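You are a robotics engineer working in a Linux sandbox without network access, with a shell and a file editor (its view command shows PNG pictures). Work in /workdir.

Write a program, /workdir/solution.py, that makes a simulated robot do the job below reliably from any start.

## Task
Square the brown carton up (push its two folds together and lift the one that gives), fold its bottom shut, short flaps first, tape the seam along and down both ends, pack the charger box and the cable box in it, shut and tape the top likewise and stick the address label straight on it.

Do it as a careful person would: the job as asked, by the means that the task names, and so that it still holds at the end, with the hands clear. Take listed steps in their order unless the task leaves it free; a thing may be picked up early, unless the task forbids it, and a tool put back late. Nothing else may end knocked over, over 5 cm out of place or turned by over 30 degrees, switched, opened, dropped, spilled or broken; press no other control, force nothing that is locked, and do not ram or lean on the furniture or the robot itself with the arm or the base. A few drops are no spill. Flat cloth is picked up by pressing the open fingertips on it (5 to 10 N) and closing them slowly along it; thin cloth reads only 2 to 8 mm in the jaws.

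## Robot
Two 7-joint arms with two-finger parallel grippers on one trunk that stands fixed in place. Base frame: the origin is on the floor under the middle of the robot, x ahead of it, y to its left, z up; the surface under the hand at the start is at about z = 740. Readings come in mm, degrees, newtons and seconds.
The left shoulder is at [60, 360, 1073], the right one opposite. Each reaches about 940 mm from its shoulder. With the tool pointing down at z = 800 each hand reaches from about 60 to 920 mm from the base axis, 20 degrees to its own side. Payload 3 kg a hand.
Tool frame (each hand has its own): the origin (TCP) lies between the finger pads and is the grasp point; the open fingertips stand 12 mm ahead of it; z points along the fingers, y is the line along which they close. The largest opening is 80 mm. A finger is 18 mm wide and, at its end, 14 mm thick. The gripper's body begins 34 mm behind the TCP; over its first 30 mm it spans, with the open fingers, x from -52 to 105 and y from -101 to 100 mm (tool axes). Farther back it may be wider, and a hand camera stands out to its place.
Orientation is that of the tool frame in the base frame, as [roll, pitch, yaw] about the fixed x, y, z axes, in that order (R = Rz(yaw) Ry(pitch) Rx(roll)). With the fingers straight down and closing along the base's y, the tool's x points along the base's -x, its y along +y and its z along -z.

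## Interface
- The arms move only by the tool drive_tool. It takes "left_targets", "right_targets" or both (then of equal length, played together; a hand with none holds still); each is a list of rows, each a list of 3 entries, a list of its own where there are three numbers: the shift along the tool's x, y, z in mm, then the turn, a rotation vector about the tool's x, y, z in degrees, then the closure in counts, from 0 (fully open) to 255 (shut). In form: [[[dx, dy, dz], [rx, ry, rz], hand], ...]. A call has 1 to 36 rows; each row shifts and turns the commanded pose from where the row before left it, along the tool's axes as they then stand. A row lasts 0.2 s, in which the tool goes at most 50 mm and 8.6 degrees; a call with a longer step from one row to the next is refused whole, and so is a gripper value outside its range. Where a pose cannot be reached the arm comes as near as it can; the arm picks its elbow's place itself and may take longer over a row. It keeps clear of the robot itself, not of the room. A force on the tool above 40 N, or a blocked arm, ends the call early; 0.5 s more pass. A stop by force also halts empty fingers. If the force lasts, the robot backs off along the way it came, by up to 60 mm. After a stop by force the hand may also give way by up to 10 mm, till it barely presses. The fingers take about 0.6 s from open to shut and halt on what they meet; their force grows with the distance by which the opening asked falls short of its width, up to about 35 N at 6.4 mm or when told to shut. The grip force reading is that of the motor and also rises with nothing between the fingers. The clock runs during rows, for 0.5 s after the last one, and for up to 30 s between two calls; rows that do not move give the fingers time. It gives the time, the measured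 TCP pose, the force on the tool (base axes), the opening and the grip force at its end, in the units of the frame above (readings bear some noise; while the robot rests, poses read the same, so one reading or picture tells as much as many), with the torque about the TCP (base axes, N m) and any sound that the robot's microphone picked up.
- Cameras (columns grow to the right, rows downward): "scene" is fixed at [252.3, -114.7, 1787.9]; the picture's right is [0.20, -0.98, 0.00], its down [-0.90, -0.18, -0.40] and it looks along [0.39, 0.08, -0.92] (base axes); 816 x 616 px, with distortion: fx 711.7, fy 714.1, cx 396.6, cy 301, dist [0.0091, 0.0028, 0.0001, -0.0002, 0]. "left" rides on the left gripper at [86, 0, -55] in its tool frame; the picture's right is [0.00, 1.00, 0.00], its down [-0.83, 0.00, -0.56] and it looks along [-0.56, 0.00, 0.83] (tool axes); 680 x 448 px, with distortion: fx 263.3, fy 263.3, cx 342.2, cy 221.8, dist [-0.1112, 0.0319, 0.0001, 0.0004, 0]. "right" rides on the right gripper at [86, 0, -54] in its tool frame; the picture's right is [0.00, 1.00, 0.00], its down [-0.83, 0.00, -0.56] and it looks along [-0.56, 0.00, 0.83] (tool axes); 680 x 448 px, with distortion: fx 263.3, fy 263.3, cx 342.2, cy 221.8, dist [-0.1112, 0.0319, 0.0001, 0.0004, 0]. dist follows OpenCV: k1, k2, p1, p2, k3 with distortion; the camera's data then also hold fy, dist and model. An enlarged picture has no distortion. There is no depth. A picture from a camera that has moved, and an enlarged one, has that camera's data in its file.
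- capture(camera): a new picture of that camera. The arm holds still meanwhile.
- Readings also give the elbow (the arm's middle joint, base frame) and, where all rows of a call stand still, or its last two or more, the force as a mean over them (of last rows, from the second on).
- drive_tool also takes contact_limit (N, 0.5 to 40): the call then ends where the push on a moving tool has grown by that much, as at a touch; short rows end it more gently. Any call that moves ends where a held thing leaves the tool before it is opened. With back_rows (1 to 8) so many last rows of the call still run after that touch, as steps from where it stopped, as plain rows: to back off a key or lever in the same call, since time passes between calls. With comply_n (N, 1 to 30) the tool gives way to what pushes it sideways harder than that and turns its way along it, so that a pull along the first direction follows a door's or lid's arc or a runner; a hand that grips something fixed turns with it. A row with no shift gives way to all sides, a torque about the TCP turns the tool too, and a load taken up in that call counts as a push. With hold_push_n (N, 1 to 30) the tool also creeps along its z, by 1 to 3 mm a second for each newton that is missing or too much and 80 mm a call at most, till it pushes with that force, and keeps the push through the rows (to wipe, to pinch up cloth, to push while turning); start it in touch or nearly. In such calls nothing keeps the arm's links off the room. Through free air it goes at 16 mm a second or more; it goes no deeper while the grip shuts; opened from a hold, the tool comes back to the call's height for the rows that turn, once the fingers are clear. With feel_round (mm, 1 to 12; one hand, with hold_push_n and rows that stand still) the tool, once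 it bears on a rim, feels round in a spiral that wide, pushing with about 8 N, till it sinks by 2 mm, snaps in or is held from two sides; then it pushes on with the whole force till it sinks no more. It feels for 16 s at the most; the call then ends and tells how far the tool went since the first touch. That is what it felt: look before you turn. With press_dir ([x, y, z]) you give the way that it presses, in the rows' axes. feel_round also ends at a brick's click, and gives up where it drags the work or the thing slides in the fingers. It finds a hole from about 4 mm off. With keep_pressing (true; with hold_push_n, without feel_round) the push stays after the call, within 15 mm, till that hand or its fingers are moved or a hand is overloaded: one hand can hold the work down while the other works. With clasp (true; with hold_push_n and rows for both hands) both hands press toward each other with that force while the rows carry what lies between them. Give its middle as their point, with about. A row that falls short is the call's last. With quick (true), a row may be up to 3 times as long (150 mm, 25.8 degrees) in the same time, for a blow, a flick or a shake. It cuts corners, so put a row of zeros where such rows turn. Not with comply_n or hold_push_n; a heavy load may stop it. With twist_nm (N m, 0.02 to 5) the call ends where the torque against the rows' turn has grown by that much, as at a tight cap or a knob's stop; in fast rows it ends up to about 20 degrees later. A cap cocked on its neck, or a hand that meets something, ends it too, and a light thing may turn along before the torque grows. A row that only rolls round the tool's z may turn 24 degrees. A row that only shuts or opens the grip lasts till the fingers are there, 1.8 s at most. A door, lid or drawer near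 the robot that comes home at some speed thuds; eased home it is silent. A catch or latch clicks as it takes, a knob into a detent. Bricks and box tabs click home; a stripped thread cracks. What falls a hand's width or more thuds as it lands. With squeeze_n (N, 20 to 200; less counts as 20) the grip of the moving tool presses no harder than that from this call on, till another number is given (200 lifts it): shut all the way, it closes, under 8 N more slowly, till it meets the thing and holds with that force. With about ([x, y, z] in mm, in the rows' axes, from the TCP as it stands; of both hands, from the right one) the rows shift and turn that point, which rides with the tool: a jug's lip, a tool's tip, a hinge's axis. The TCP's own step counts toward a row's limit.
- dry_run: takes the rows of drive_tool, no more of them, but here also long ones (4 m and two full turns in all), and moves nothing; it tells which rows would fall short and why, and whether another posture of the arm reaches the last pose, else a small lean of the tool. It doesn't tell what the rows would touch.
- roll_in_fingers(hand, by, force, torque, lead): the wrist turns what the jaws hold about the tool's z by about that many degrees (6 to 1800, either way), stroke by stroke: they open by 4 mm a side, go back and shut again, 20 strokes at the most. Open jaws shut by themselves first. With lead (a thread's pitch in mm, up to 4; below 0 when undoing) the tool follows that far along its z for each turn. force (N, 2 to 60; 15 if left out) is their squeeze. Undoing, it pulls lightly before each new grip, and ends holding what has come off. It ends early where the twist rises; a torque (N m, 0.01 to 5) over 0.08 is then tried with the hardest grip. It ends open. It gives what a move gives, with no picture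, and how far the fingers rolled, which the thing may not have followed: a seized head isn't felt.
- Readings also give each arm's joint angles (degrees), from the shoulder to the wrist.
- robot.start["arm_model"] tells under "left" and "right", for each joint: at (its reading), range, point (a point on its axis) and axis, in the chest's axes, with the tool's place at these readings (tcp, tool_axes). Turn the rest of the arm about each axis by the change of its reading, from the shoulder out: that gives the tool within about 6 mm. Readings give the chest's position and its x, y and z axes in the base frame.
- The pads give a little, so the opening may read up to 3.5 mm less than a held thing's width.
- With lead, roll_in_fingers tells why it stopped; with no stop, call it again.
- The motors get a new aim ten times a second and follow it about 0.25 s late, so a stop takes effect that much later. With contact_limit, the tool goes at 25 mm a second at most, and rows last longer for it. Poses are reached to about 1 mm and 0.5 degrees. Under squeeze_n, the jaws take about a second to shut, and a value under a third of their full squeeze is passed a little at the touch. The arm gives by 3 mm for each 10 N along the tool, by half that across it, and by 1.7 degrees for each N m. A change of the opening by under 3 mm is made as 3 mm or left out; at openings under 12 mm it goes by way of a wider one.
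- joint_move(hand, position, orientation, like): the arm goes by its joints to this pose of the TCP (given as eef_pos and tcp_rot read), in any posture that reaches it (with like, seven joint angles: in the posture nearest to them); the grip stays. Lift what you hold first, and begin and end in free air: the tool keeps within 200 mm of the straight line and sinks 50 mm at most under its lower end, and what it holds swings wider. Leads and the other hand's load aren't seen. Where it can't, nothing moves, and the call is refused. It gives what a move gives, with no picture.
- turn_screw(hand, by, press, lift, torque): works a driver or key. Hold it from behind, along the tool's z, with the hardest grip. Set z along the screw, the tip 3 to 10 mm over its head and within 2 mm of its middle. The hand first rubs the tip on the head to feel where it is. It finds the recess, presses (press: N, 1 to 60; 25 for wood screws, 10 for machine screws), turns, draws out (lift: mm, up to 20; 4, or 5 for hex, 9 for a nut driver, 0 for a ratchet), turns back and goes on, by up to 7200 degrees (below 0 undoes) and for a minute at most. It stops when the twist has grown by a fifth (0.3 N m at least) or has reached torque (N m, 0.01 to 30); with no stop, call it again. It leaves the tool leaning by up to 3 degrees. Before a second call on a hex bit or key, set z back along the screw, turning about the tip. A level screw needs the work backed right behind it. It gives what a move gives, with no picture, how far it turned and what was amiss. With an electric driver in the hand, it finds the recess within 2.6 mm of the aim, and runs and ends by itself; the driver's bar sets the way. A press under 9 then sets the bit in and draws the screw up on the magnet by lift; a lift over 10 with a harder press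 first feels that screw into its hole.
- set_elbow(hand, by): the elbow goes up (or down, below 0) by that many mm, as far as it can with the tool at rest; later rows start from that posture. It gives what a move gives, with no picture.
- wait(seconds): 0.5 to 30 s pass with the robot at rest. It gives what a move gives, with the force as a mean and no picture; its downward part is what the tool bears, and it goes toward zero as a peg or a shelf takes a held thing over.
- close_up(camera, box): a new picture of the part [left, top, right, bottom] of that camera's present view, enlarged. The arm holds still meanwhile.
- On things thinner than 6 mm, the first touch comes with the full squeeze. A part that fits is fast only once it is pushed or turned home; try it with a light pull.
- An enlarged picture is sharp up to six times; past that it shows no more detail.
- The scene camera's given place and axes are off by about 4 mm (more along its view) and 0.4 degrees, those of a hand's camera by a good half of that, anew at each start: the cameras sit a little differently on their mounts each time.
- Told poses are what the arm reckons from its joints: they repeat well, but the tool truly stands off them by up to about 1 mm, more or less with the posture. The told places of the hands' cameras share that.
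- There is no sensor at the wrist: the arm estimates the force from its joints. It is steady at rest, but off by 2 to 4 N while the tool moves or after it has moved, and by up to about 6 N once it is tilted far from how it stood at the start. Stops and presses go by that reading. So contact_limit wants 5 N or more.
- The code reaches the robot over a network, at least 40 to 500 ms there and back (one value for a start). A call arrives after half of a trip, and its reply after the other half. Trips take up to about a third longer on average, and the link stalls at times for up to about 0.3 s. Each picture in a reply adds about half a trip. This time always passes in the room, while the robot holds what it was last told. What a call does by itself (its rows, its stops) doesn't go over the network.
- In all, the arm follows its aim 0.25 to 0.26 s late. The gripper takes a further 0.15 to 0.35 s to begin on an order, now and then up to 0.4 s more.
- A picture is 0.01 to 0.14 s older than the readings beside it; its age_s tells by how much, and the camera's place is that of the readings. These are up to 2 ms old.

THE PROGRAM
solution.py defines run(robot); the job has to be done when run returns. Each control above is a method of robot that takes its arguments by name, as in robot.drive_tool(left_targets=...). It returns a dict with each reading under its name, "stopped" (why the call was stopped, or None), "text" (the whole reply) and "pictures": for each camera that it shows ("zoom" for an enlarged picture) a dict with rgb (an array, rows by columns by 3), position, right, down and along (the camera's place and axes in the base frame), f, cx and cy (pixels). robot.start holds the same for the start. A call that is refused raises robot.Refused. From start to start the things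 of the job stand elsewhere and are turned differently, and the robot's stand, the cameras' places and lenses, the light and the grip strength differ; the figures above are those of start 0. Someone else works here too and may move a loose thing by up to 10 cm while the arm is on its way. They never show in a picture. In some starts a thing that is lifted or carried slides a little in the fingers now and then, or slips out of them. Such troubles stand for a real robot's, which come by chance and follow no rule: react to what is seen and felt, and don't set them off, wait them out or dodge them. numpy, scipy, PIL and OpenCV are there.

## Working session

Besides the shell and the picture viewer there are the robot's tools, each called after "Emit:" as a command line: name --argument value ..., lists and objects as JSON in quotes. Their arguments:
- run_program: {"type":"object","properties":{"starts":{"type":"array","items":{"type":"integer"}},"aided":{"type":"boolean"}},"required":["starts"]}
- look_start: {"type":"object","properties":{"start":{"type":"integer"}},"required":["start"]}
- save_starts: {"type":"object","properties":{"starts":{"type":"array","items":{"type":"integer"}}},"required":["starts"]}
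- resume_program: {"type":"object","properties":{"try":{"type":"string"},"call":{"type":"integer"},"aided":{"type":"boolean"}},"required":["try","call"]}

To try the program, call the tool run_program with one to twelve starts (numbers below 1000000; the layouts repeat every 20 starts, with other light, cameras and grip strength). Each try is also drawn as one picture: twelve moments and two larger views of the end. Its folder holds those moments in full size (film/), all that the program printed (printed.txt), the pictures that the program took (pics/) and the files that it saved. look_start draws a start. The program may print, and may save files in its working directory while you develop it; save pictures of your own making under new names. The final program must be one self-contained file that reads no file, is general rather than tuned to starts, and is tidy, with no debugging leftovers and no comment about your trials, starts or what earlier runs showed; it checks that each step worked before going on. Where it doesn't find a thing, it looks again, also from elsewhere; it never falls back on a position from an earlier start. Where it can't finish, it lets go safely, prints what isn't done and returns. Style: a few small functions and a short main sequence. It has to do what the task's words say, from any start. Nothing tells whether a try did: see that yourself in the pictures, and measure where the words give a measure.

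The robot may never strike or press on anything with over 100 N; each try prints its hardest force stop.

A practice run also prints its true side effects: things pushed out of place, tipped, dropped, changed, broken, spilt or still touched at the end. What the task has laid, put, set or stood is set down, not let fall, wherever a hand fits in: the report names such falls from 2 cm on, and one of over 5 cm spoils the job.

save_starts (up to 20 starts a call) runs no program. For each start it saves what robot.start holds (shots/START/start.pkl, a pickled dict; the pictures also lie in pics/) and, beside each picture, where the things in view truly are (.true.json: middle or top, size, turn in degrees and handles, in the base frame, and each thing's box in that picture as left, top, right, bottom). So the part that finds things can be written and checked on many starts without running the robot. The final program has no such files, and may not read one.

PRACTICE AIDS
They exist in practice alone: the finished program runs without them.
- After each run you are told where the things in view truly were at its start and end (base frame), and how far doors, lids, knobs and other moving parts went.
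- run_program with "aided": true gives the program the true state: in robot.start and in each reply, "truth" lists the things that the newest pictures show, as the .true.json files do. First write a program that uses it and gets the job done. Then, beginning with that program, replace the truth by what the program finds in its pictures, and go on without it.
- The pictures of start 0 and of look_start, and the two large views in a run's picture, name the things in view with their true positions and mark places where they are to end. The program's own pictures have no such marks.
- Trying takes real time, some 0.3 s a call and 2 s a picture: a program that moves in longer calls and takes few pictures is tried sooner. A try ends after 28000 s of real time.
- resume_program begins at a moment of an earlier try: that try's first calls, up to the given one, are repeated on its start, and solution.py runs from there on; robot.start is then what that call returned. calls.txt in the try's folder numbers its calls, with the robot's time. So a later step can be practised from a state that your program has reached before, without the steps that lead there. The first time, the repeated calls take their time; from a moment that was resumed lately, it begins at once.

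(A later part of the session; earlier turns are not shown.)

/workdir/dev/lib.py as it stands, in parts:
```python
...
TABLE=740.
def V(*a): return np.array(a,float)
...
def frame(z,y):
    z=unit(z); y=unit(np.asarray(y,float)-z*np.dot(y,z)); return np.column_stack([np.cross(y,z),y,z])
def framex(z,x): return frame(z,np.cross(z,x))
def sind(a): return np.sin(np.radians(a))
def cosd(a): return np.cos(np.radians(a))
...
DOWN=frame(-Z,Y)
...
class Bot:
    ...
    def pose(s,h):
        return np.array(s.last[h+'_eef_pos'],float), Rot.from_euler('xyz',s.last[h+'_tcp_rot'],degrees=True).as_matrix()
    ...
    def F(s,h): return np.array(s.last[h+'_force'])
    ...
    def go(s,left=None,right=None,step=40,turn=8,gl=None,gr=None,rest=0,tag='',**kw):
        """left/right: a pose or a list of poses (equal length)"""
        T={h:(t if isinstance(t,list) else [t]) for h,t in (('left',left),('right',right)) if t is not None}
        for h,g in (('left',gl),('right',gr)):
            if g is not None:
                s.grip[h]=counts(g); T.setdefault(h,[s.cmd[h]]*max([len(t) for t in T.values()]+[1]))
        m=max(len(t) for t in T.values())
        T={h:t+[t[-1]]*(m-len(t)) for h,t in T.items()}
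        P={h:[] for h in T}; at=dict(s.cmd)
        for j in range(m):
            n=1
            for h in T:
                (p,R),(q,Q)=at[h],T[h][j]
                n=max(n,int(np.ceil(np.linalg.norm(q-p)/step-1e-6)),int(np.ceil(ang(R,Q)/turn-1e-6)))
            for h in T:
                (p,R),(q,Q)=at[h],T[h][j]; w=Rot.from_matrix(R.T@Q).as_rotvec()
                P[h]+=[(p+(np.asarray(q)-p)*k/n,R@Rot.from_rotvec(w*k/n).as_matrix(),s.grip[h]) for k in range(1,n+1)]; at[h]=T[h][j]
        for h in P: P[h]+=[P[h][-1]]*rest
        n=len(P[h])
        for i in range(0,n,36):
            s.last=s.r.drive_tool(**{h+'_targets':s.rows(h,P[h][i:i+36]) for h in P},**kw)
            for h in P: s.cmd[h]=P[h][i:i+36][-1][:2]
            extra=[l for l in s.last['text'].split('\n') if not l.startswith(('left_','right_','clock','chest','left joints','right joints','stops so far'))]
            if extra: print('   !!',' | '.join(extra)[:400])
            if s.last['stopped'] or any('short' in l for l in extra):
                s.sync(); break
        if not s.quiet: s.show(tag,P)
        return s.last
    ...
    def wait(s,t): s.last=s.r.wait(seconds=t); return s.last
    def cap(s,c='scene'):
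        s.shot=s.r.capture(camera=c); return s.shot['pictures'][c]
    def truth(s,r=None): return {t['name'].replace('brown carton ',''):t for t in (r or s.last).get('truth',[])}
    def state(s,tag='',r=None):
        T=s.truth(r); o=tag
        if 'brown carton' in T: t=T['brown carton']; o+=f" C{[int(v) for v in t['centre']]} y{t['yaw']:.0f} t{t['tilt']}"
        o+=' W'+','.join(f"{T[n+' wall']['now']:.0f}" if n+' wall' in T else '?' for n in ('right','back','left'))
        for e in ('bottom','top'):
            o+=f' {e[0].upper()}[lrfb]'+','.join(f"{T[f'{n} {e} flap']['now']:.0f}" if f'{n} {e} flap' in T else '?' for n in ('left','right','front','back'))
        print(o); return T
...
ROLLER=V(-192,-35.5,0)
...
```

View /workdir/pics/m.png

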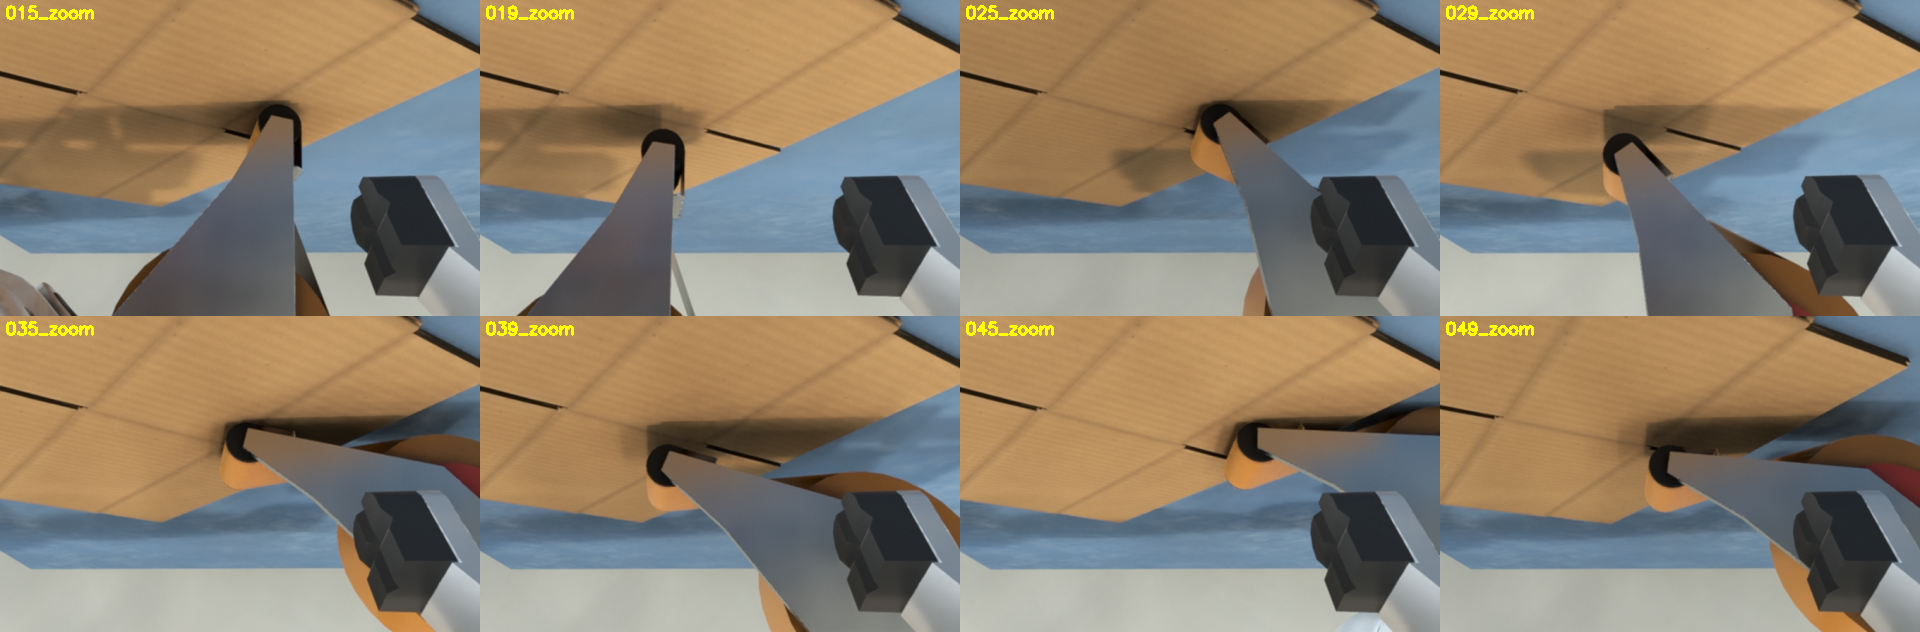

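```bash
cd /workdir
cat > dev/e3.py <<'E'
def run(robot):
    b=Bot(robot); b.quiet=True
    P=V(430,60,740)
    b.go(left=(P+Z*120,DOWN),gl=0)
    def touch(R,h0,tag):
        b.go(left=(P+Z*(h0+50),R),rest=1)
        b.go(left=(P+Z*h0,R),rest=1,step=20)
        b.go(left=(P-Z*10,R),step=4,contact_limit=5)
        p,Q=b.pose('left'); n=Q.T@-Z
        print(tag,'h %.1f'%(p[2]-740),'n',np.round(n,2).tolist()); 
        b.go(left=(P+Z*(h0+50),R))
    for t,h in ((0,25),(15,25),(25,30),(35,45)):
        touch(framex(-Z*cosd(t)-Y*sind(t),Y),h,f'camlow {t}')
    b.go(left=(P+Z*150,DOWN)); b.go(left=(P+Z*150,framex(-Z,-Y)))
    for t,h in ((30,30),(45,30),(55,35),(65,45),(75,55),(90,80)):
        touch(framex(-Z*cosd(t)-Y*sind(t),-Y+Z),h,f'camhigh {t}')
    b.go(left=(P+Z*150,DOWN))
    for t,h in ((15,30),(25,35),(35,50),(50,75)):
        touch(frame(-Z*cosd(t)-Y*sind(t),Y),h,f'side {t}')
E
sed -i "s/if extra: print/if extra and 'as much as was asked' not in ' '.join(extra): print/" dev/lib.py
cat dev/lib.py dev/e3.py > solution.py
```

```text
(no output)
```

Emit:
run_program --starts '[4]'

```text
start 4: the program ran to its end; ended at 113 s after 60 calls; force stops 2, the hardest at 40 N; side effects: none; picture: runs/016_start4/film.png
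truly, at the start (base frame, mm): brown carton middle [517.0, -236.0, 742.0], turned -34.0 degrees; charger box middle [738.0, -102.0, 758.0], turned -131.0 degrees; brown carton inside top [493.0, -274.0, 813.0], turned -34.0 degrees; cable box middle [573.0, 122.0, 753.0], turned -129.0 degrees; address label middle [810.0, 75.0, 815.0], turned -72.0 degrees; brown carton back bottom flap middle [586.0, -386.0, 751.0], turned to 0.0 degrees (shut 90.0, open 0.0); brown carton right bottom flap middle [614.0, -399.0, 744.0], turned to -0.0 degrees (shut 90.0, open 0.0); red tape gun middle [579.0, -603.0, 769.0], turned 37.0 degrees; brown carton back wall middle [634.0, -314.0, 751.0], turned to 178.0 degrees (shut 90.0, open 0.0); brown carton front bottom flap middle [470.0, -308.0, 742.0], turned to 0.0 degrees (shut 90.0, open 0.0); label feeder middle [834.0, 83.0, 777.0], turned -72.0 degrees; brown carton left bottom flap middle [447.0, -289.0, 748.0], turned to 0.0 degrees (shut 90.0, open 0.0); brown carton left top flap middle [538.0, -151.0, 748.0], turned to 0.0 degrees (shut 90.0, open 0.0); brown carton left wall middle [492.0, -220.0, 748.0], turned to 2.0 degrees (shut 90.0, open 0.0); brown carton front top flap middle [565.0, -164.0, 742.0], turned to 0.0 degrees (shut 90.0, open 0.0); brown carton back top flap middle [682.0, -242.0, 751.0], turned to 0.0 degrees (shut 90.0, open 0.0)
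truly, at the end (base frame, mm): brown carton middle [517.0, -236.0, 742.0], turned -34.0 degrees; charger box middle [738.0, -102.0, 758.0], turned -131.0 degrees; brown carton inside top [493.0, -274.0, 813.0], turned -34.0 degrees; cable box middle [573.0, 122.0, 753.0], turned -129.0 degrees; address label middle [810.0, 75.0, 815.0], turned -72.0 degrees; brown carton left top flap middle [538.0, -151.0, 748.0], turned to 0.0 degrees (shut 90.0, open 0.0); brown carton front top flap middle [565.0, -164.0, 742.0], turned to 0.0 degrees (shut 90.0, open 0.0); brown carton left wall middle [492.0, -220.0, 748.0], turned to 2.0 degrees (shut 90.0, open 0.0); brown carton back bottom flap middle [586.0, -386.0, 751.0], turned to 0.0 degrees (shut 90.0, open 0.0); brown carton right bottom flap middle [614.0, -399.0, 744.0], turned to -0.0 degrees (shut 90.0, open 0.0); red tape gun middle [579.0, -603.0, 769.0], turned 37.0 degrees; brown carton back wall middle [634.0, -314.0, 751.0], turned to 178.0 degrees (shut 90.0, open 0.0); brown carton front bottom flap middle [470.0, -308.0, 742.0], turned to 0.0 degrees (shut 90.0, open 0.0); brown carton left bottom flap middle [447.0, -289.0, 748.0], turned to 0.0 degrees (shut 90.0, open 0.0); brown carton back top flap middle [682.0, -242.0, 751.0], turned to 0.0 degrees (shut 90.0, open 0.0); label feeder middle [834.0, 83.0, 777.0], turned -72.0 degrees
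truly, parts that move: brown carton back bottom flap turns from 90 (shut) to 0 (open) degrees: 0 at the start, 0 to 0 on the way, 0 at the end; brown carton right bottom flap turns from 90 (shut) to 0 (open) degrees: -0 at the start, -0 to -0 on the way, -0 at the end; brown carton back wall turns from 90 (shut) to 0 (open) degrees: 178 at the start, 178 to 178 on the way, 178 at the end; brown carton front bottom flap turns from 90 (shut) to 0 (open) degrees: 0 at the start, 0 to 0 on the way, 0 at the end; brown carton left bottom flap turns from 90 (shut) to 0 (open) degrees: 0 at the start, 0 to 0 on the way, 0 at the end; brown carton left top flap turns from 90 (shut) to 0 (open) degrees: 0 at the start, 0 to 0 on the way, 0 at the end; brown carton left wall turns from 90 (shut) to 0 (open) degrees: 2 at the start, 2 to 2 on the way, 2 at the end; brown carton front top flap turns from 90 (shut) to 0 (open) degrees: 0 at the start, 0 to 0 on the way, 0 at the end
camlow 0 h 12.1 n [-0.0, -0.0, 1.0]
camlow 15 h 14.3 n [0.26, -0.0, 0.97]
camlow 25 h 15.0 n [0.42, -0.0, 0.91]
camlow 35 h 15.4 n [0.58, 0.0, 0.82]
   !! stopped in row 6 (left hand): the force on the tool passed its limit at 40 N (the readings are from after the stop); the commanded pose is now the measured one
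camhigh 30 h 15.6 n [-0.5, -0.0, 0.87]
camhigh 45 h 14.7 n [-0.71, 0.0, 0.71]
camhigh 55 h 16.6 n [-0.82, 0.0, 0.58]
camhigh 65 h 28.1 n [-0.91, -0.01, 0.42]
camhigh 75 h 38.6 n [-0.97, 0.0, 0.26]
camhigh 90 h 51.7 n [-1.0, 0.0, -0.0]
side 15 h 15.5 n [-0.0, 0.26, 0.97]
side 25 h 17.0 n [0.0, 0.42, 0.91]
side 35 h 24.7 n [0.0, 0.57, 0.82]
   !! stopped in row 8 (left hand): the force on the tool passed its limit at 40 N (the readings are from after the stop); the commanded pose is now the measured one
side 50 h 49.5 n [-0.01, 0.77, 0.64]
```

```bash
cd /workdir
cat > dev/sq.py <<'E'
def square(b,M,u,over=150):
    A=M-100*u; B=M+100*u
    Rl=framex(-Z*cosd(3)+u*sind(3),-u); Rr=framex(-Z,u)
    L=lambda d,z=1.8:(A+u*d+Z*z-Rl@V(-9,0,12),Rl)
    Rp=lambda P:(P-Rr@V(-9,0,12),Rr)
    def arc(a,pre): return Rp(B+Z*3+(140-pre)*(u*cosd(a)+Z*sind(a))+Z*np.interp(a,[2,12],[0.8,0]))
    b.go(left=L(-10,60),right=Rp(B+150*u+60*Z),gl=50,gr=50)
    b.go(left=L(-10),right=arc(2,-10),step=20,rest=1)
    b.go(left=L(11),right=arc(2,11),step=3,rest=1)
    def both(a):
        d=np.interp(a,[8,25],[11,3])
        if a>48: d=min(d,(59/np.tan(np.radians(a))-3/sind(a)-40+1) if a<100 else -56-(a-100)*12)
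        return L(max(d,-170),np.interp(a,[100,110],[1.8,100])), arc(a,np.interp(a,[8,25,45,60,100,125],[11,6,6,8,8,2]))
    a0=2
    for a1 in (16,45,65,80,95,110,130,over):
        S=[both(a) for a in np.linspace(a0,a1,7)[1:]]; a0=a1
        r=b.go(left=[s[0] for s in S],right=[s[1] for s in S],rest=2)
        b.cap(); b.state(f"{a1} L{b.F('left')@-u:.0f},{b.F('left')[2]:.0f} R{b.F('right')@u:.0f},{b.F('right')[2]:.0f}",b.shot)
        if r['stopped']: return
    b.go(right=[arc(a,np.interp(a,[90,120],[-4,0])) for a in np.linspace(over,80,18)[1:]])
    b.go(right=(b.cmd['right'][0]+Z*60+u*60,Rr),rest=2)
E
cat > dev/e1.py <<'E'
def run(robot):
    b=Bot(robot); b.quiet=True
    t=b.truth()['brown carton']; u=V(cosd(t['yaw']),sind(t['yaw']),0); w=np.cross(Z,u)
    M=V(*t['centre'][:2],TABLE)
    b.go(left=(M+70*u+Z*200,DOWN),right=(V(450,-500,1000),DOWN))
    R=frame(-Z,-u)
    b.go(left=(M+70*u+Z*40,R),rest=1)
    b.go(left=(M+70*u+Z*18,R),step=5,rest=1)
    M=V(480,-60,TABLE); u=-Y
    b.go(left=(M+70*u+Z*18,DOWN),step=15,turn=4,rest=1)
    b.go(left=(M+70*u+Z*100,DOWN)); b.go(left=(M-130*u+Z*100,DOWN))
    b.cap(); t=b.state('moved',b.shot)['brown carton']
    u=V(cosd(t['yaw']),sind(t['yaw']),0); M=V(*t['centre'][:2],TABLE)
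    square(b,M,u)
    b.cap(); b.state('free',b.shot)
    b.wait(20)
    b.cap(); b.state('later',b.shot)
E
cat dev/lib.py dev/sq.py dev/e1.py > solution.py
```

```text
(no output)
```

Emit:
run_program --starts '[9]' --aided true

```text
start 9: the program ran to its end; ended at 57 s after 29 calls; force stops 1, the hardest at 46 N; side effects: pc carton right is still touched; picture: runs/017_start9/film.png
truly, at the start (base frame, mm): brown carton middle [564.0, -154.0, 742.0], turned -123.0 degrees; charger box middle [603.0, 125.0, 758.0], turned 133.0 degrees; brown carton inside top [527.0, -130.0, 813.0], turned -123.0 degrees; cable box middle [490.0, 240.0, 753.0], turned -102.0 degrees; address label middle [748.0, 83.0, 815.0], turned -93.0 degrees; brown carton back wall middle [489.0, -271.0, 751.0], turned to 178.0 degrees (shut 90.0, open 0.0); brown carton back bottom flap middle [416.0, -225.0, 751.0], turned to 0.0 degrees (shut 90.0, open 0.0); brown carton right wall middle [473.0, -297.0, 744.0], turned to 2.0 degrees (shut 90.0, open 0.0); brown carton left wall middle [581.0, -128.0, 748.0], turned to 2.0 degrees (shut 90.0, open 0.0); brown carton right bottom flap middle [403.0, -252.0, 744.0], turned to -0.0 degrees (shut 90.0, open 0.0); brown carton front bottom flap middle [492.0, -107.0, 742.0], turned to 0.0 degrees (shut 90.0, open 0.0); brown carton back top flap middle [562.0, -318.0, 751.0], turned to 0.0 degrees (shut 90.0, open 0.0); brown carton left bottom flap middle [511.0, -84.0, 748.0], turned to 0.0 degrees (shut 90.0, open 0.0); brown carton right top flap middle [542.0, -341.0, 744.0], turned to -0.0 degrees (shut 90.0, open 0.0); brown carton front top flap middle [637.0, -200.0, 742.0], turned to 0.0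 degrees (shut 90.0, open 0.0); brown carton left top flap middle [650.0, -173.0, 748.0], turned to 0.0 degrees (shut 90.0, open 0.0)
truly, at the end (base frame, mm): brown carton middle [489.0, -55.0, 742.0], turned -94.0 degrees; charger box middle [603.0, 125.0, 758.0], turned 133.0 degrees; brown carton inside top [445.0, -52.0, 813.0], turned -94.0 degrees; cable box middle [490.0, 240.0, 753.0], turned -102.0 degrees; address label middle [748.0, 83.0, 815.0], turned -93.0 degrees; brown carton right wall middle [486.0, -107.0, 794.0], turned to 135.0 degrees (shut 90.0, open 0.0); brown carton back wall middle [496.0, 44.0, 844.0], turned to 45.0 degrees (shut 90.0, open 0.0); brown carton right top flap middle [568.0, -112.0, 794.0], turned to 0.0 degrees (shut 90.0, open 0.0); brown carton right bottom flap middle [403.0, -101.0, 794.0], turned to 0.0 degrees (shut 90.0, open 0.0); brown carton left wall middle [500.0, 95.0, 792.0], turned to 135.0 degrees (shut 90.0, open 0.0); brown carton back top flap middle [582.0, 38.0, 844.0], turned to 0.0 degrees (shut 90.0, open 0.0); brown carton back bottom flap middle [410.0, 50.0, 844.0], turned to 0.0 degrees (shut 90.0, open 0.0); brown carton front top flap middle [575.0, -61.0, 742.0], turned to 0.1 degrees (shut 90.0, open 0.0); brown carton front bottom flap middle [403.0, -49.0, 742.0], turned to 0.2 degrees (shut 90.0, open 0.0); brown carton left bottom flap middle [418.0, 101.0, 792.0], turned to -0.0 degrees (shut 90.0, open 0.0); brown carton left top flap middle [582.0, 90.0, 792.0], turned to -0.0 degrees (shut 90.0, open 0.0)
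truly, parts that move: brown carton back wall turns from 90 (shut) to 0 (open) degrees: 178 at the start, 45 to 178 on the way, 45 at the end; brown carton back bottom flap turns from 90 (shut) to 0 (open) degrees: 0 at the start, 0 to 0 on the way, 0 at the end; brown carton right wall turns from 90 (shut) to 0 (open) degrees: 2 at the start, 2 to 135 on the way, 135 at the end; brown carton left wall turns from 90 (shut) to 0 (open) degrees: 2 at the start, 2 to 135 on the way, 135 at the end; brown carton right bottom flap turns from 90 (shut) to 0 (open) degrees: -0 at the start, -0 to -0 on the way, 0 at the end; brown carton front bottom flap turns from 90 (shut) to 0 (open) degrees: 0 at the start, 0 to 0.2 on the way, 0.2 at the end; brown carton back top flap turns from 90 (shut) to 0 (open) degrees: 0 at the start, 0 to 0 on the way, 0 at the end; brown carton left bottom flap turns from 90 (shut) to 0 (open) degrees: 0 at the start, 0 to 0 on the way, -0 at the end
moved C[486, -65, 742] y-94 t0 W2,178,2 B[lrfb]0,?,0,0 T[lrfb]0,?,0,0
16 L21,3 R21,1 C[487, -64, 742] y-94 t0 W15,165,15 B[lrfb]0,-0,0,0 T[lrfb]0,-0,0,0
45 L14,-1 R14,8 C[486, -63, 742] y-94 t0 W44,136,44 B[lrfb]0,-0,0,0 T[lrfb]0,-0,0,0
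65 L4,8 R11,5 C[487, -55, 742] y-94 t0 W60,120,60 B[lrfb]0,-0,0,0 T[lrfb]0,-0,0,0
80 L10,9 R11,13 C[487, -54, 742] y-94 t0 W75,105,75 B[lrfb]0,-0,0,0 T[lrfb]0,-0,0,0
95 L11,7 R8,22 C[488, -55, 742] y-94 t0 W90,90,90 B[lrfb]0,-0,0,0 T[lrfb]0,-0,0,0
110 L-1,-2 R-5,18 C[487, -55, 742] y-94 t0 W106,74,106 B[lrfb]0,-0,0,0 T[lrfb]0,-0,0,0
130 L0,-2 R-0,5 C[484, -69, 742] y-94 t0 W132,48,132 B[lrfb]0,-0,0,0 T[lrfb]0,-0,0,0
   !! stopped in row 5 (right hand): the force on the tool passed its limit at 46 N (the readings are from after the stop); the commanded pose is now the measured one
150 L-0,-0 R-1,3 C[489, -55, 742] y-94 t0 W135,45,135 B[lrfb]0,-0,0,0 T[lrfb]0,-0,0,0
free C[489, -55, 742] y-94 t0 W135,45,135 B[lrfb]0,-0,0,0 T[lrfb]0,-0,0,0
later C[489, -55, 742] y-94 t0 W135,45,135 B[lrfb]-0,0,0,0 T[lrfb]-0,0,0,0
```

```bash
cd /workdir; ls; cat dev/lib.py; cat dev/sq.py; cat dev/e1.py
```

```text
dev
pics
runs
shots
solution.py
start0
tab.py
import numpy as np, cv2, json, pickle
from scipy.spatial.transform import Rotation as Rot
np.set_printoptions(precision=1, suppress=True, linewidth=200)
X,Y,Z=np.eye(3)
TABLE=740.
def V(*a): return np.array(a,float)
def unit(v):
    v=np.asarray(v,float); return v/np.linalg.norm(v)
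def rot(axis,deg): return Rot.from_rotvec(unit(axis)*np.radians(deg)).as_matrix()
def frame(z,y):
    z=unit(z); y=unit(np.asarray(y,float)-z*np.dot(y,z)); return np.column_stack([np.cross(y,z),y,z])
def framex(z,x): return frame(z,np.cross(z,x))
def sind(a): return np.sin(np.radians(a))
def cosd(a): return np.cos(np.radians(a))
def ang(A,B): return np.degrees(Rot.from_matrix(A.T@B).magnitude())
DOWN=frame(-Z,Y)
H=('left','right')
def counts(mm): return int(round(np.clip(255*(1-mm/80),0,255)))
class Bot:
    def __init__(s,robot):
        s.r=robot; s.last=robot.start; s.grip={}; s.cmd={}; s.quiet=False
        for h in H:
            s.cmd[h]=s.pose(h); s.grip[h]=255 if s.last[h+'_grip_force']>8 or s.last[h+'_opening']<1.5 else counts(s.last[h+'_opening'])
    def pose(s,h):
        return np.array(s.last[h+'_eef_pos'],float), Rot.from_euler('xyz',s.last[h+'_tcp_rot'],degrees=True).as_matrix()
    def sync(s,*hs):
        for h in hs or H: s.cmd[h]=s.pose(h)
    def F(s,h): return np.array(s.last[h+'_force'])
    def rows(s,h,path):
        p,R=s.cmd[h]; out=[]
        for q,Q,g in path:
            out.append([[float(v) for v in R.T@(q-p)],[float(v) for v in Rot.from_matrix(R.T@Q).as_rotvec(degrees=True)],int(g)]); p,R=q,Q
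        return out
    def go(s,left=None,right=None,step=40,turn=8,gl=None,gr=None,rest=0,tag='',**kw):
        """left/right: a pose or a list of poses (equal length)"""
        T={h:(t if isinstance(t,list) else [t]) for h,t in (('left',left),('right',right)) if t is not None}
        for h,g in (('left',gl),('right',gr)):
            if g is not None:
                s.grip[h]=counts(g); T.setdefault(h,[s.cmd[h]]*max([len(t) for t in T.values()]+[1]))
        m=max(len(t) for t in T.values())
        T={h:t+[t[-1]]*(m-len(t)) for h,t in T.items()}
        P={h:[] for h in T}; at=dict(s.cmd)
        for j in range(m):
            n=1
            for h in T:
                (p,R),(q,Q)=at[h],T[h][j]
                n=max(n,int(np.ceil(np.linalg.norm(q-p)/step-1e-6)),int(np.ceil(ang(R,Q)/turn-1e-6)))
            for h in T:
                (p,R),(q,Q)=at[h],T[h][j]; w=Rot.from_matrix(R.T@Q).as_rotvec()
                P[h]+=[(p+(np.asarray(q)-p)*k/n,R@Rot.from_rotvec(w*k/n).as_matrix(),s.grip[h]) for k in range(1,n+1)]; at[h]=T[h][j]
        for h in P: P[h]+=[P[h][-1]]*rest
        n=len(P[h])
        for i in range(0,n,36):
            s.last=s.r.drive_tool(**{h+'_targets':s.rows(h,P[h][i:i+36]) for h in P},**kw)
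            for h in P: s.cmd[h]=P[h][i:i+36][-1][:2]
            extra=[l for l in s.last['text'].split('\n') if not l.startswith(('left_','right_','clock','chest','left joints','right joints','stops so far'))]
            if extra and 'as much as was asked' not in ' '.join(extra): print('   !!',' | '.join(extra)[:400])
            if s.last['stopped'] or any('short' in l for l in extra):
                s.sync(); break
        if not s.quiet: s.show(tag,P)
        return s.last
    def show(s,tag='',hs=H):
        print(f"{tag} t{s.last['clock']}",*[f"{h[0].upper()} {s.pose(h)[0]} e{s.pose(h)[0]-s.cmd[h][0]}/{ang(s.pose(h)[1],s.cmd[h][1]):.1f} F{s.F(h)} o{s.last[h+'_opening']}" for h in hs])
    def jm(s,h,pose,like=None):
        kw={} if like is None else dict(like=[float(v) for v in like])
        s.last=s.r.joint_move(hand=h,position=[float(v) for v in pose[0]],orientation=[float(v) for v in Rot.from_matrix(pose[1]).as_euler('xyz',degrees=True)],**kw); s.sync(h)
        print('jm',h,s.pose(h)[0],s.q(h))
    def q(s,h): return np.array(s.last[h+'_joint angles'])
    def wait(s,t): s.last=s.r.wait(seconds=t); return s.last
    def cap(s,c='scene'):
        s.shot=s.r.capture(camera=c); return s.shot['pictures'][c]
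    def truth(s,r=None): return {t['name'].replace('brown carton ',''):t for t in (r or s.last).get('truth',[])}
    def state(s,tag='',r=None):
        T=s.truth(r); o=tag
        if 'brown carton' in T: t=T['brown carton']; o+=f" C{[int(v) for v in t['centre']]} y{t['yaw']:.0f} t{t['tilt']}"
        o+=' W'+','.join(f"{T[n+' wall']['now']:.0f}" if n+' wall' in T else '?' for n in ('right','back','left'))
        for e in ('bottom','top'):
            o+=f' {e[0].upper()}[lrfb]'+','.join(f"{T[f'{n} {e} flap']['now']:.0f}" if f'{n} {e} flap' in T else '?' for n in ('left','right','front','back'))
        print(o); return T
def cam_pose(eye,target,up):
    al=unit(np.asarray(target,float)-eye); 
    rt=unit(np.cross(al,up)); dn=np.cross(al,rt)
    C=np.column_stack([rt,dn,al]); Ct=np.column_stack([[0,1,0],unit([-0.83,0,-0.56]),unit([-0.56,0,0.83])])
    R=C@Ct.T
    return np.asarray(eye,float)-R@np.array([86,0,-55]),R
ROLLER=V(-192,-35.5,0)
def gun_pose(P,travel,normal,alpha):
    """tool pose with the roller's centre at P"""
    gx=-cosd(alpha)*travel-sind(alpha)*normal; gy=-sind(alpha)*travel+cosd(alpha)*normal
    R=np.column_stack([-gx,gy,np.cross(-gx,gy)])
    return P-R@ROLLER,R
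CAMT=np.column_stack([[0,1,0],unit([-0.83,0,-0.56]),unit([-0.56,0,0.83])])
def zoom(b,h,P,w):
    p,R=b.pose(h); c=p+R@np.array([86,0,-55])
    q=(R@CAMT).T@(np.array(P)-c); u=342+263*q[0]/q[2]; v=222+263*q[1]/q[2]
    u=np.clip(u,w,680-w); v=np.clip(v,w*.66,448-w*.66)
    b.shot=b.r.close_up(camera=h, box=[int(u-w),int(v-w*.66),int(u+w),int(v+w*.66)])
    return b.shot['pictures']['zoom']
def square(b,M,u,over=150):
    A=M-100*u; B=M+100*u
    Rl=framex(-Z*cosd(3)+u*sind(3),-u); Rr=framex(-Z,u)
    L=lambda d,z=1.8:(A+u*d+Z*z-Rl@V(-9,0,12),Rl)
    Rp=lambda P:(P-Rr@V(-9,0,12),Rr)
    def arc(a,pre): return Rp(B+Z*3+(140-pre)*(u*cosd(a)+Z*sind(a))+Z*np.interp(a,[2,12],[0.8,0]))
    b.go(left=L(-10,60),right=Rp(B+150*u+60*Z),gl=50,gr=50)
    b.go(left=L(-10),right=arc(2,-10),step=20,rest=1)
    b.go(left=L(11),right=arc(2,11),step=3,rest=1)
    def both(a):
        d=np.interp(a,[8,25],[11,3])
        if a>48: d=min(d,(59/np.tan(np.radians(a))-3/sind(a)-40+1) if a<100 else -56-(a-100)*12)
        return L(max(d,-170),np.interp(a,[100,110],[1.8,100])), arc(a,np.interp(a,[8,25,45,60,100,125],[11,6,6,8,8,2]))
    a0=2
    for a1 in (16,45,65,80,95,110,130,over):
        S=[both(a) for a in np.linspace(a0,a1,7)[1:]]; a0=a1
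        r=b.go(left=[s[0] for s in S],right=[s[1] for s in S],rest=2)
        b.cap(); b.state(f"{a1} L{b.F('left')@-u:.0f},{b.F('left')[2]:.0f} R{b.F('right')@u:.0f},{b.F('right')[2]:.0f}",b.shot)
        if r['stopped']: return
    b.go(right=[arc(a,np.interp(a,[90,120],[-4,0])) for a in np.linspace(over,80,18)[1:]])
    b.go(right=(b.cmd['right'][0]+Z*60+u*60,Rr),rest=2)
def run(robot):
    b=Bot(robot); b.quiet=True
    t=b.truth()['brown carton']; u=V(cosd(t['yaw']),sind(t['yaw']),0); w=np.cross(Z,u)
    M=V(*t['centre'][:2],TABLE)
    b.go(left=(M+70*u+Z*200,DOWN),right=(V(450,-500,1000),DOWN))
    R=frame(-Z,-u)
    b.go(left=(M+70*u+Z*40,R),rest=1)
    b.go(left=(M+70*u+Z*18,R),step=5,rest=1)
    M=V(480,-60,TABLE); u=-Y
    b.go(left=(M+70*u+Z*18,DOWN),step=15,turn=4,rest=1)
    b.go(left=(M+70*u+Z*100,DOWN)); b.go(left=(M-130*u+Z*100,DOWN))
    b.cap(); t=b.state('moved',b.shot)['brown carton']
    u=V(cosd(t['yaw']),sind(t['yaw']),0); M=V(*t['centre'][:2],TABLE)
    square(b,M,u)
    b.cap(); b.state('free',b.shot)
    b.wait(20)
    b.cap(); b.state('later',b.shot)
```

```bash
cd /workdir; cat dev/geo.py; cat dev/kin.py; cat dev/mont.py; cat dev/e2.py; ls runs; cat shots/9/*.true.json 2>/dev/null | head -80; ls shots/9 shots/9/pics
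```

```text
import json,numpy as np,cv2
np.set_printoptions(precision=1, suppress=True, linewidth=200)
def load(f):
    c=json.load(open(f[:-4]+'.json')); c={k:(np.array(v,float) if isinstance(v,list) else v) for k,v in c.items()}
    c['rgb']=cv2.imread(f)[:,:,::-1].copy(); return c
def ray(c,u,v):
    K=np.array([[c['f'],0,c['cx']],[0,c.get('fy',c['f']),c['cy']],[0,0,1]])
    x,y=cv2.undistortPoints(np.array([[[u,v]]],float),K,c.get('dist',np.zeros(5)))[0,0]
    d=c['right']*x+c['down']*y+c['along']; return d/np.linalg.norm(d)
def onz(c,u,v,z):
    d=ray(c,u,v); return c['position']+d*(z-c['position'][2])/d[2]
def tri(obs):
    A=np.zeros((3,3));b=np.zeros(3)
    for c,u,v in obs:
        d=ray(c,u,v);M=np.eye(3)-np.outer(d,d);A+=M;b+=M@c['position']
    p=np.linalg.solve(A,b)
    return p,[round(float(np.linalg.norm(np.cross(p-c['position'],ray(c,u,v)))),1) for c,u,v in obs]
def proj(c,P):
    P=np.asarray(P,float); q=(P-c['position'])@np.column_stack([c['right'],c['down'],c['along']])
    x,y=q[...,0]/q[...,2],q[...,1]/q[...,2]; r2=x*x+y*y; k=c.get('dist',np.zeros(5))
    s=1+k[0]*r2+k[1]*r2*r2
    return np.stack([c['f']*(x*s+2*k[2]*x*y+k[3]*(r2+2*x*x))+c['cx'],c.get('fy',c['f'])*(y*s+k[2]*(r2+2*y*y)+2*k[3]*x*y)+c['cy']],-1),q[...,2]
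def top(c,z=740,x=(200,1150),y=(-850,600),res=3):
    xs=np.arange(x[1],x[0],-res); ys=np.arange(y[1],y[0],-res)
    P=np.stack(list(np.meshgrid(xs,ys,indexing='ij'))+[np.full((len(xs),len(ys)),z)],-1)
    uv,d=proj(c,P); uv[d<=0]=-10
    return cv2.remap(c['rgb'],uv[...,0].astype('f4'),uv[...,1].astype('f4'),cv2.INTER_LINEAR)
import numpy as np,pickle
from scipy.spatial.transform import Rotation as Rot
M=pickle.load(open('/workdir/shots/0/start.pkl','rb'))['arm_model']
CH=np.array([0,0,1073.])
def fk(h,q):
    m=M[h]; R=np.eye(3); t=np.zeros(3); P=[];A=[]
    for j in range(7):
        a=np.array(m['axis'][j]); a/=np.linalg.norm(a); p=np.array(m['point'][j]); P.append(R@p+t+CH); A.append(R@a)
        Q=Rot.from_rotvec(a*np.radians(q[j]-m['at'][j])).as_matrix(); t=t+R@(p-Q@p); R=R@Q
    return R@np.array(m['tcp'])+t+CH,R@np.array(m['tool_axes']).T,np.array(P),np.array(A)
def ik(h,p,R,q0,it=100,mid=0.0):
    q=np.array(q0,float); rg=np.array(M[h]['range']); c=rg.mean(1); w=(rg[:,1]-rg[:,0])/2
    for k in range(it):
        x,Q,P,A=fk(h,q); e=np.r_[(p-x)/300,Rot.from_matrix(R@Q.T).as_rotvec()]
        J=np.vstack([np.cross(A,x-P).T/300,A.T]); Ji=J.T@np.linalg.inv(J@J.T+1e-3*np.eye(6))
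        d=Ji@e
        if mid and k<it-10: d+=(np.eye(7)-Ji@J)@(-mid*((q-c)/w)**5)
        d=np.degrees(d); d*=min(1,10/max(1e-9,abs(d).max())); q=np.clip(q+d,rg[:,0],rg[:,1])
        if not mid and np.linalg.norm(e)<1e-4: break
    x,Q,P,A=fk(h,q)
    return q,np.linalg.norm(p-x)+300*Rot.from_matrix(R@Q.T).magnitude(),np.minimum(q-rg[:,0],rg[:,1]-q).min(),P
def sols(h,p,R,n=30,seed=0):
    rng=np.random.default_rng(seed); rg=np.array(M[h]['range']); out=[]
    for k in range(n):
        q0=M[h]['at'] if k==0 else np.array(M[h]['at'])+rng.normal(size=7)*[30,20,30,20,70,40,70]
        q,e,m,P=ik(h,p,R,np.clip(q0,rg[:,0],rg[:,1]),80,0.3)
        if e<1 and not any(abs(q-o[0]).max()<25 for o in out): out.append((q,m,P[3],P[4]))
    return sorted(out,key=lambda o:-o[1])
import sys,cv2,numpy as np
# usage: mont.py cols width files...
cols=int(sys.argv[1]); w=int(sys.argv[2]); fs=sys.argv[3:]
ims=[]
for f in fs:
    im=cv2.imread(f); h=int(im.shape[0]*w/im.shape[1]); im=cv2.resize(im,(w,h),interpolation=cv2.INTER_AREA)
    cv2.putText(im,f.split('/')[-1][:-4],(5,18),0,0.55,(0,255,255),2); ims.append(im)
H=max(i.shape[0] for i in ims)
ims=[np.pad(i,((0,H-i.shape[0]),(0,0),(0,0))) for i in ims]
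while len(ims)%cols: ims.append(np.zeros_like(ims[0]))
cv2.imwrite('/workdir/pics/m.png',np.vstack([np.hstack(ims[i:i+cols]) for i in range(0,len(ims),cols)]))
def run(robot):
    b=Bot(robot)
    y=-200
    for al,x in ((45,600),(90,600),(122,600),(133,625)):
        b.quiet=True
        b.go(right=gun_pose(V(x,y,800),-X,Z,al),step=25,turn=6,rest=2)
        b.go(right=gun_pose(V(x,y,772),-X,Z,al),step=25,turn=6,rest=2)
        b.go(right=gun_pose(V(x,y,745),-X,Z,al),step=4,contact_limit=5)
        z=(b.cmd['right'][0]+b.cmd['right'][1]@ROLLER)[2]; print(al,z)
        b.quiet=False
        def at(x,dz,al,**k):
            b.go(right=gun_pose(V(x,y,z+dz),-X,Z,al),step=5,turn=3,rest=4,tag=f'{x} {dz} {al}',**k)
        at(x,-13,al); zoom(b,'left',V(590,y,770),130); at(x-40,-13,al); at(x-45,15,al);  zoom(b,'left',V(590,y,770),130)
002_start15
003_start15
004_start15
005_start15
006_start7
007_start9
008_start9
009_start9
010_start9
011_start9
012_start9
013_start9
014_start9
015_start9
016_start4
017_start9
shots/9:
pics
start.pkl

shots/9/pics:
000_left.json
000_left.png
000_left.true.json
000_right.json
000_right.png
000_right.true.json
000_scene.json
000_scene.png
000_scene.true.json
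```

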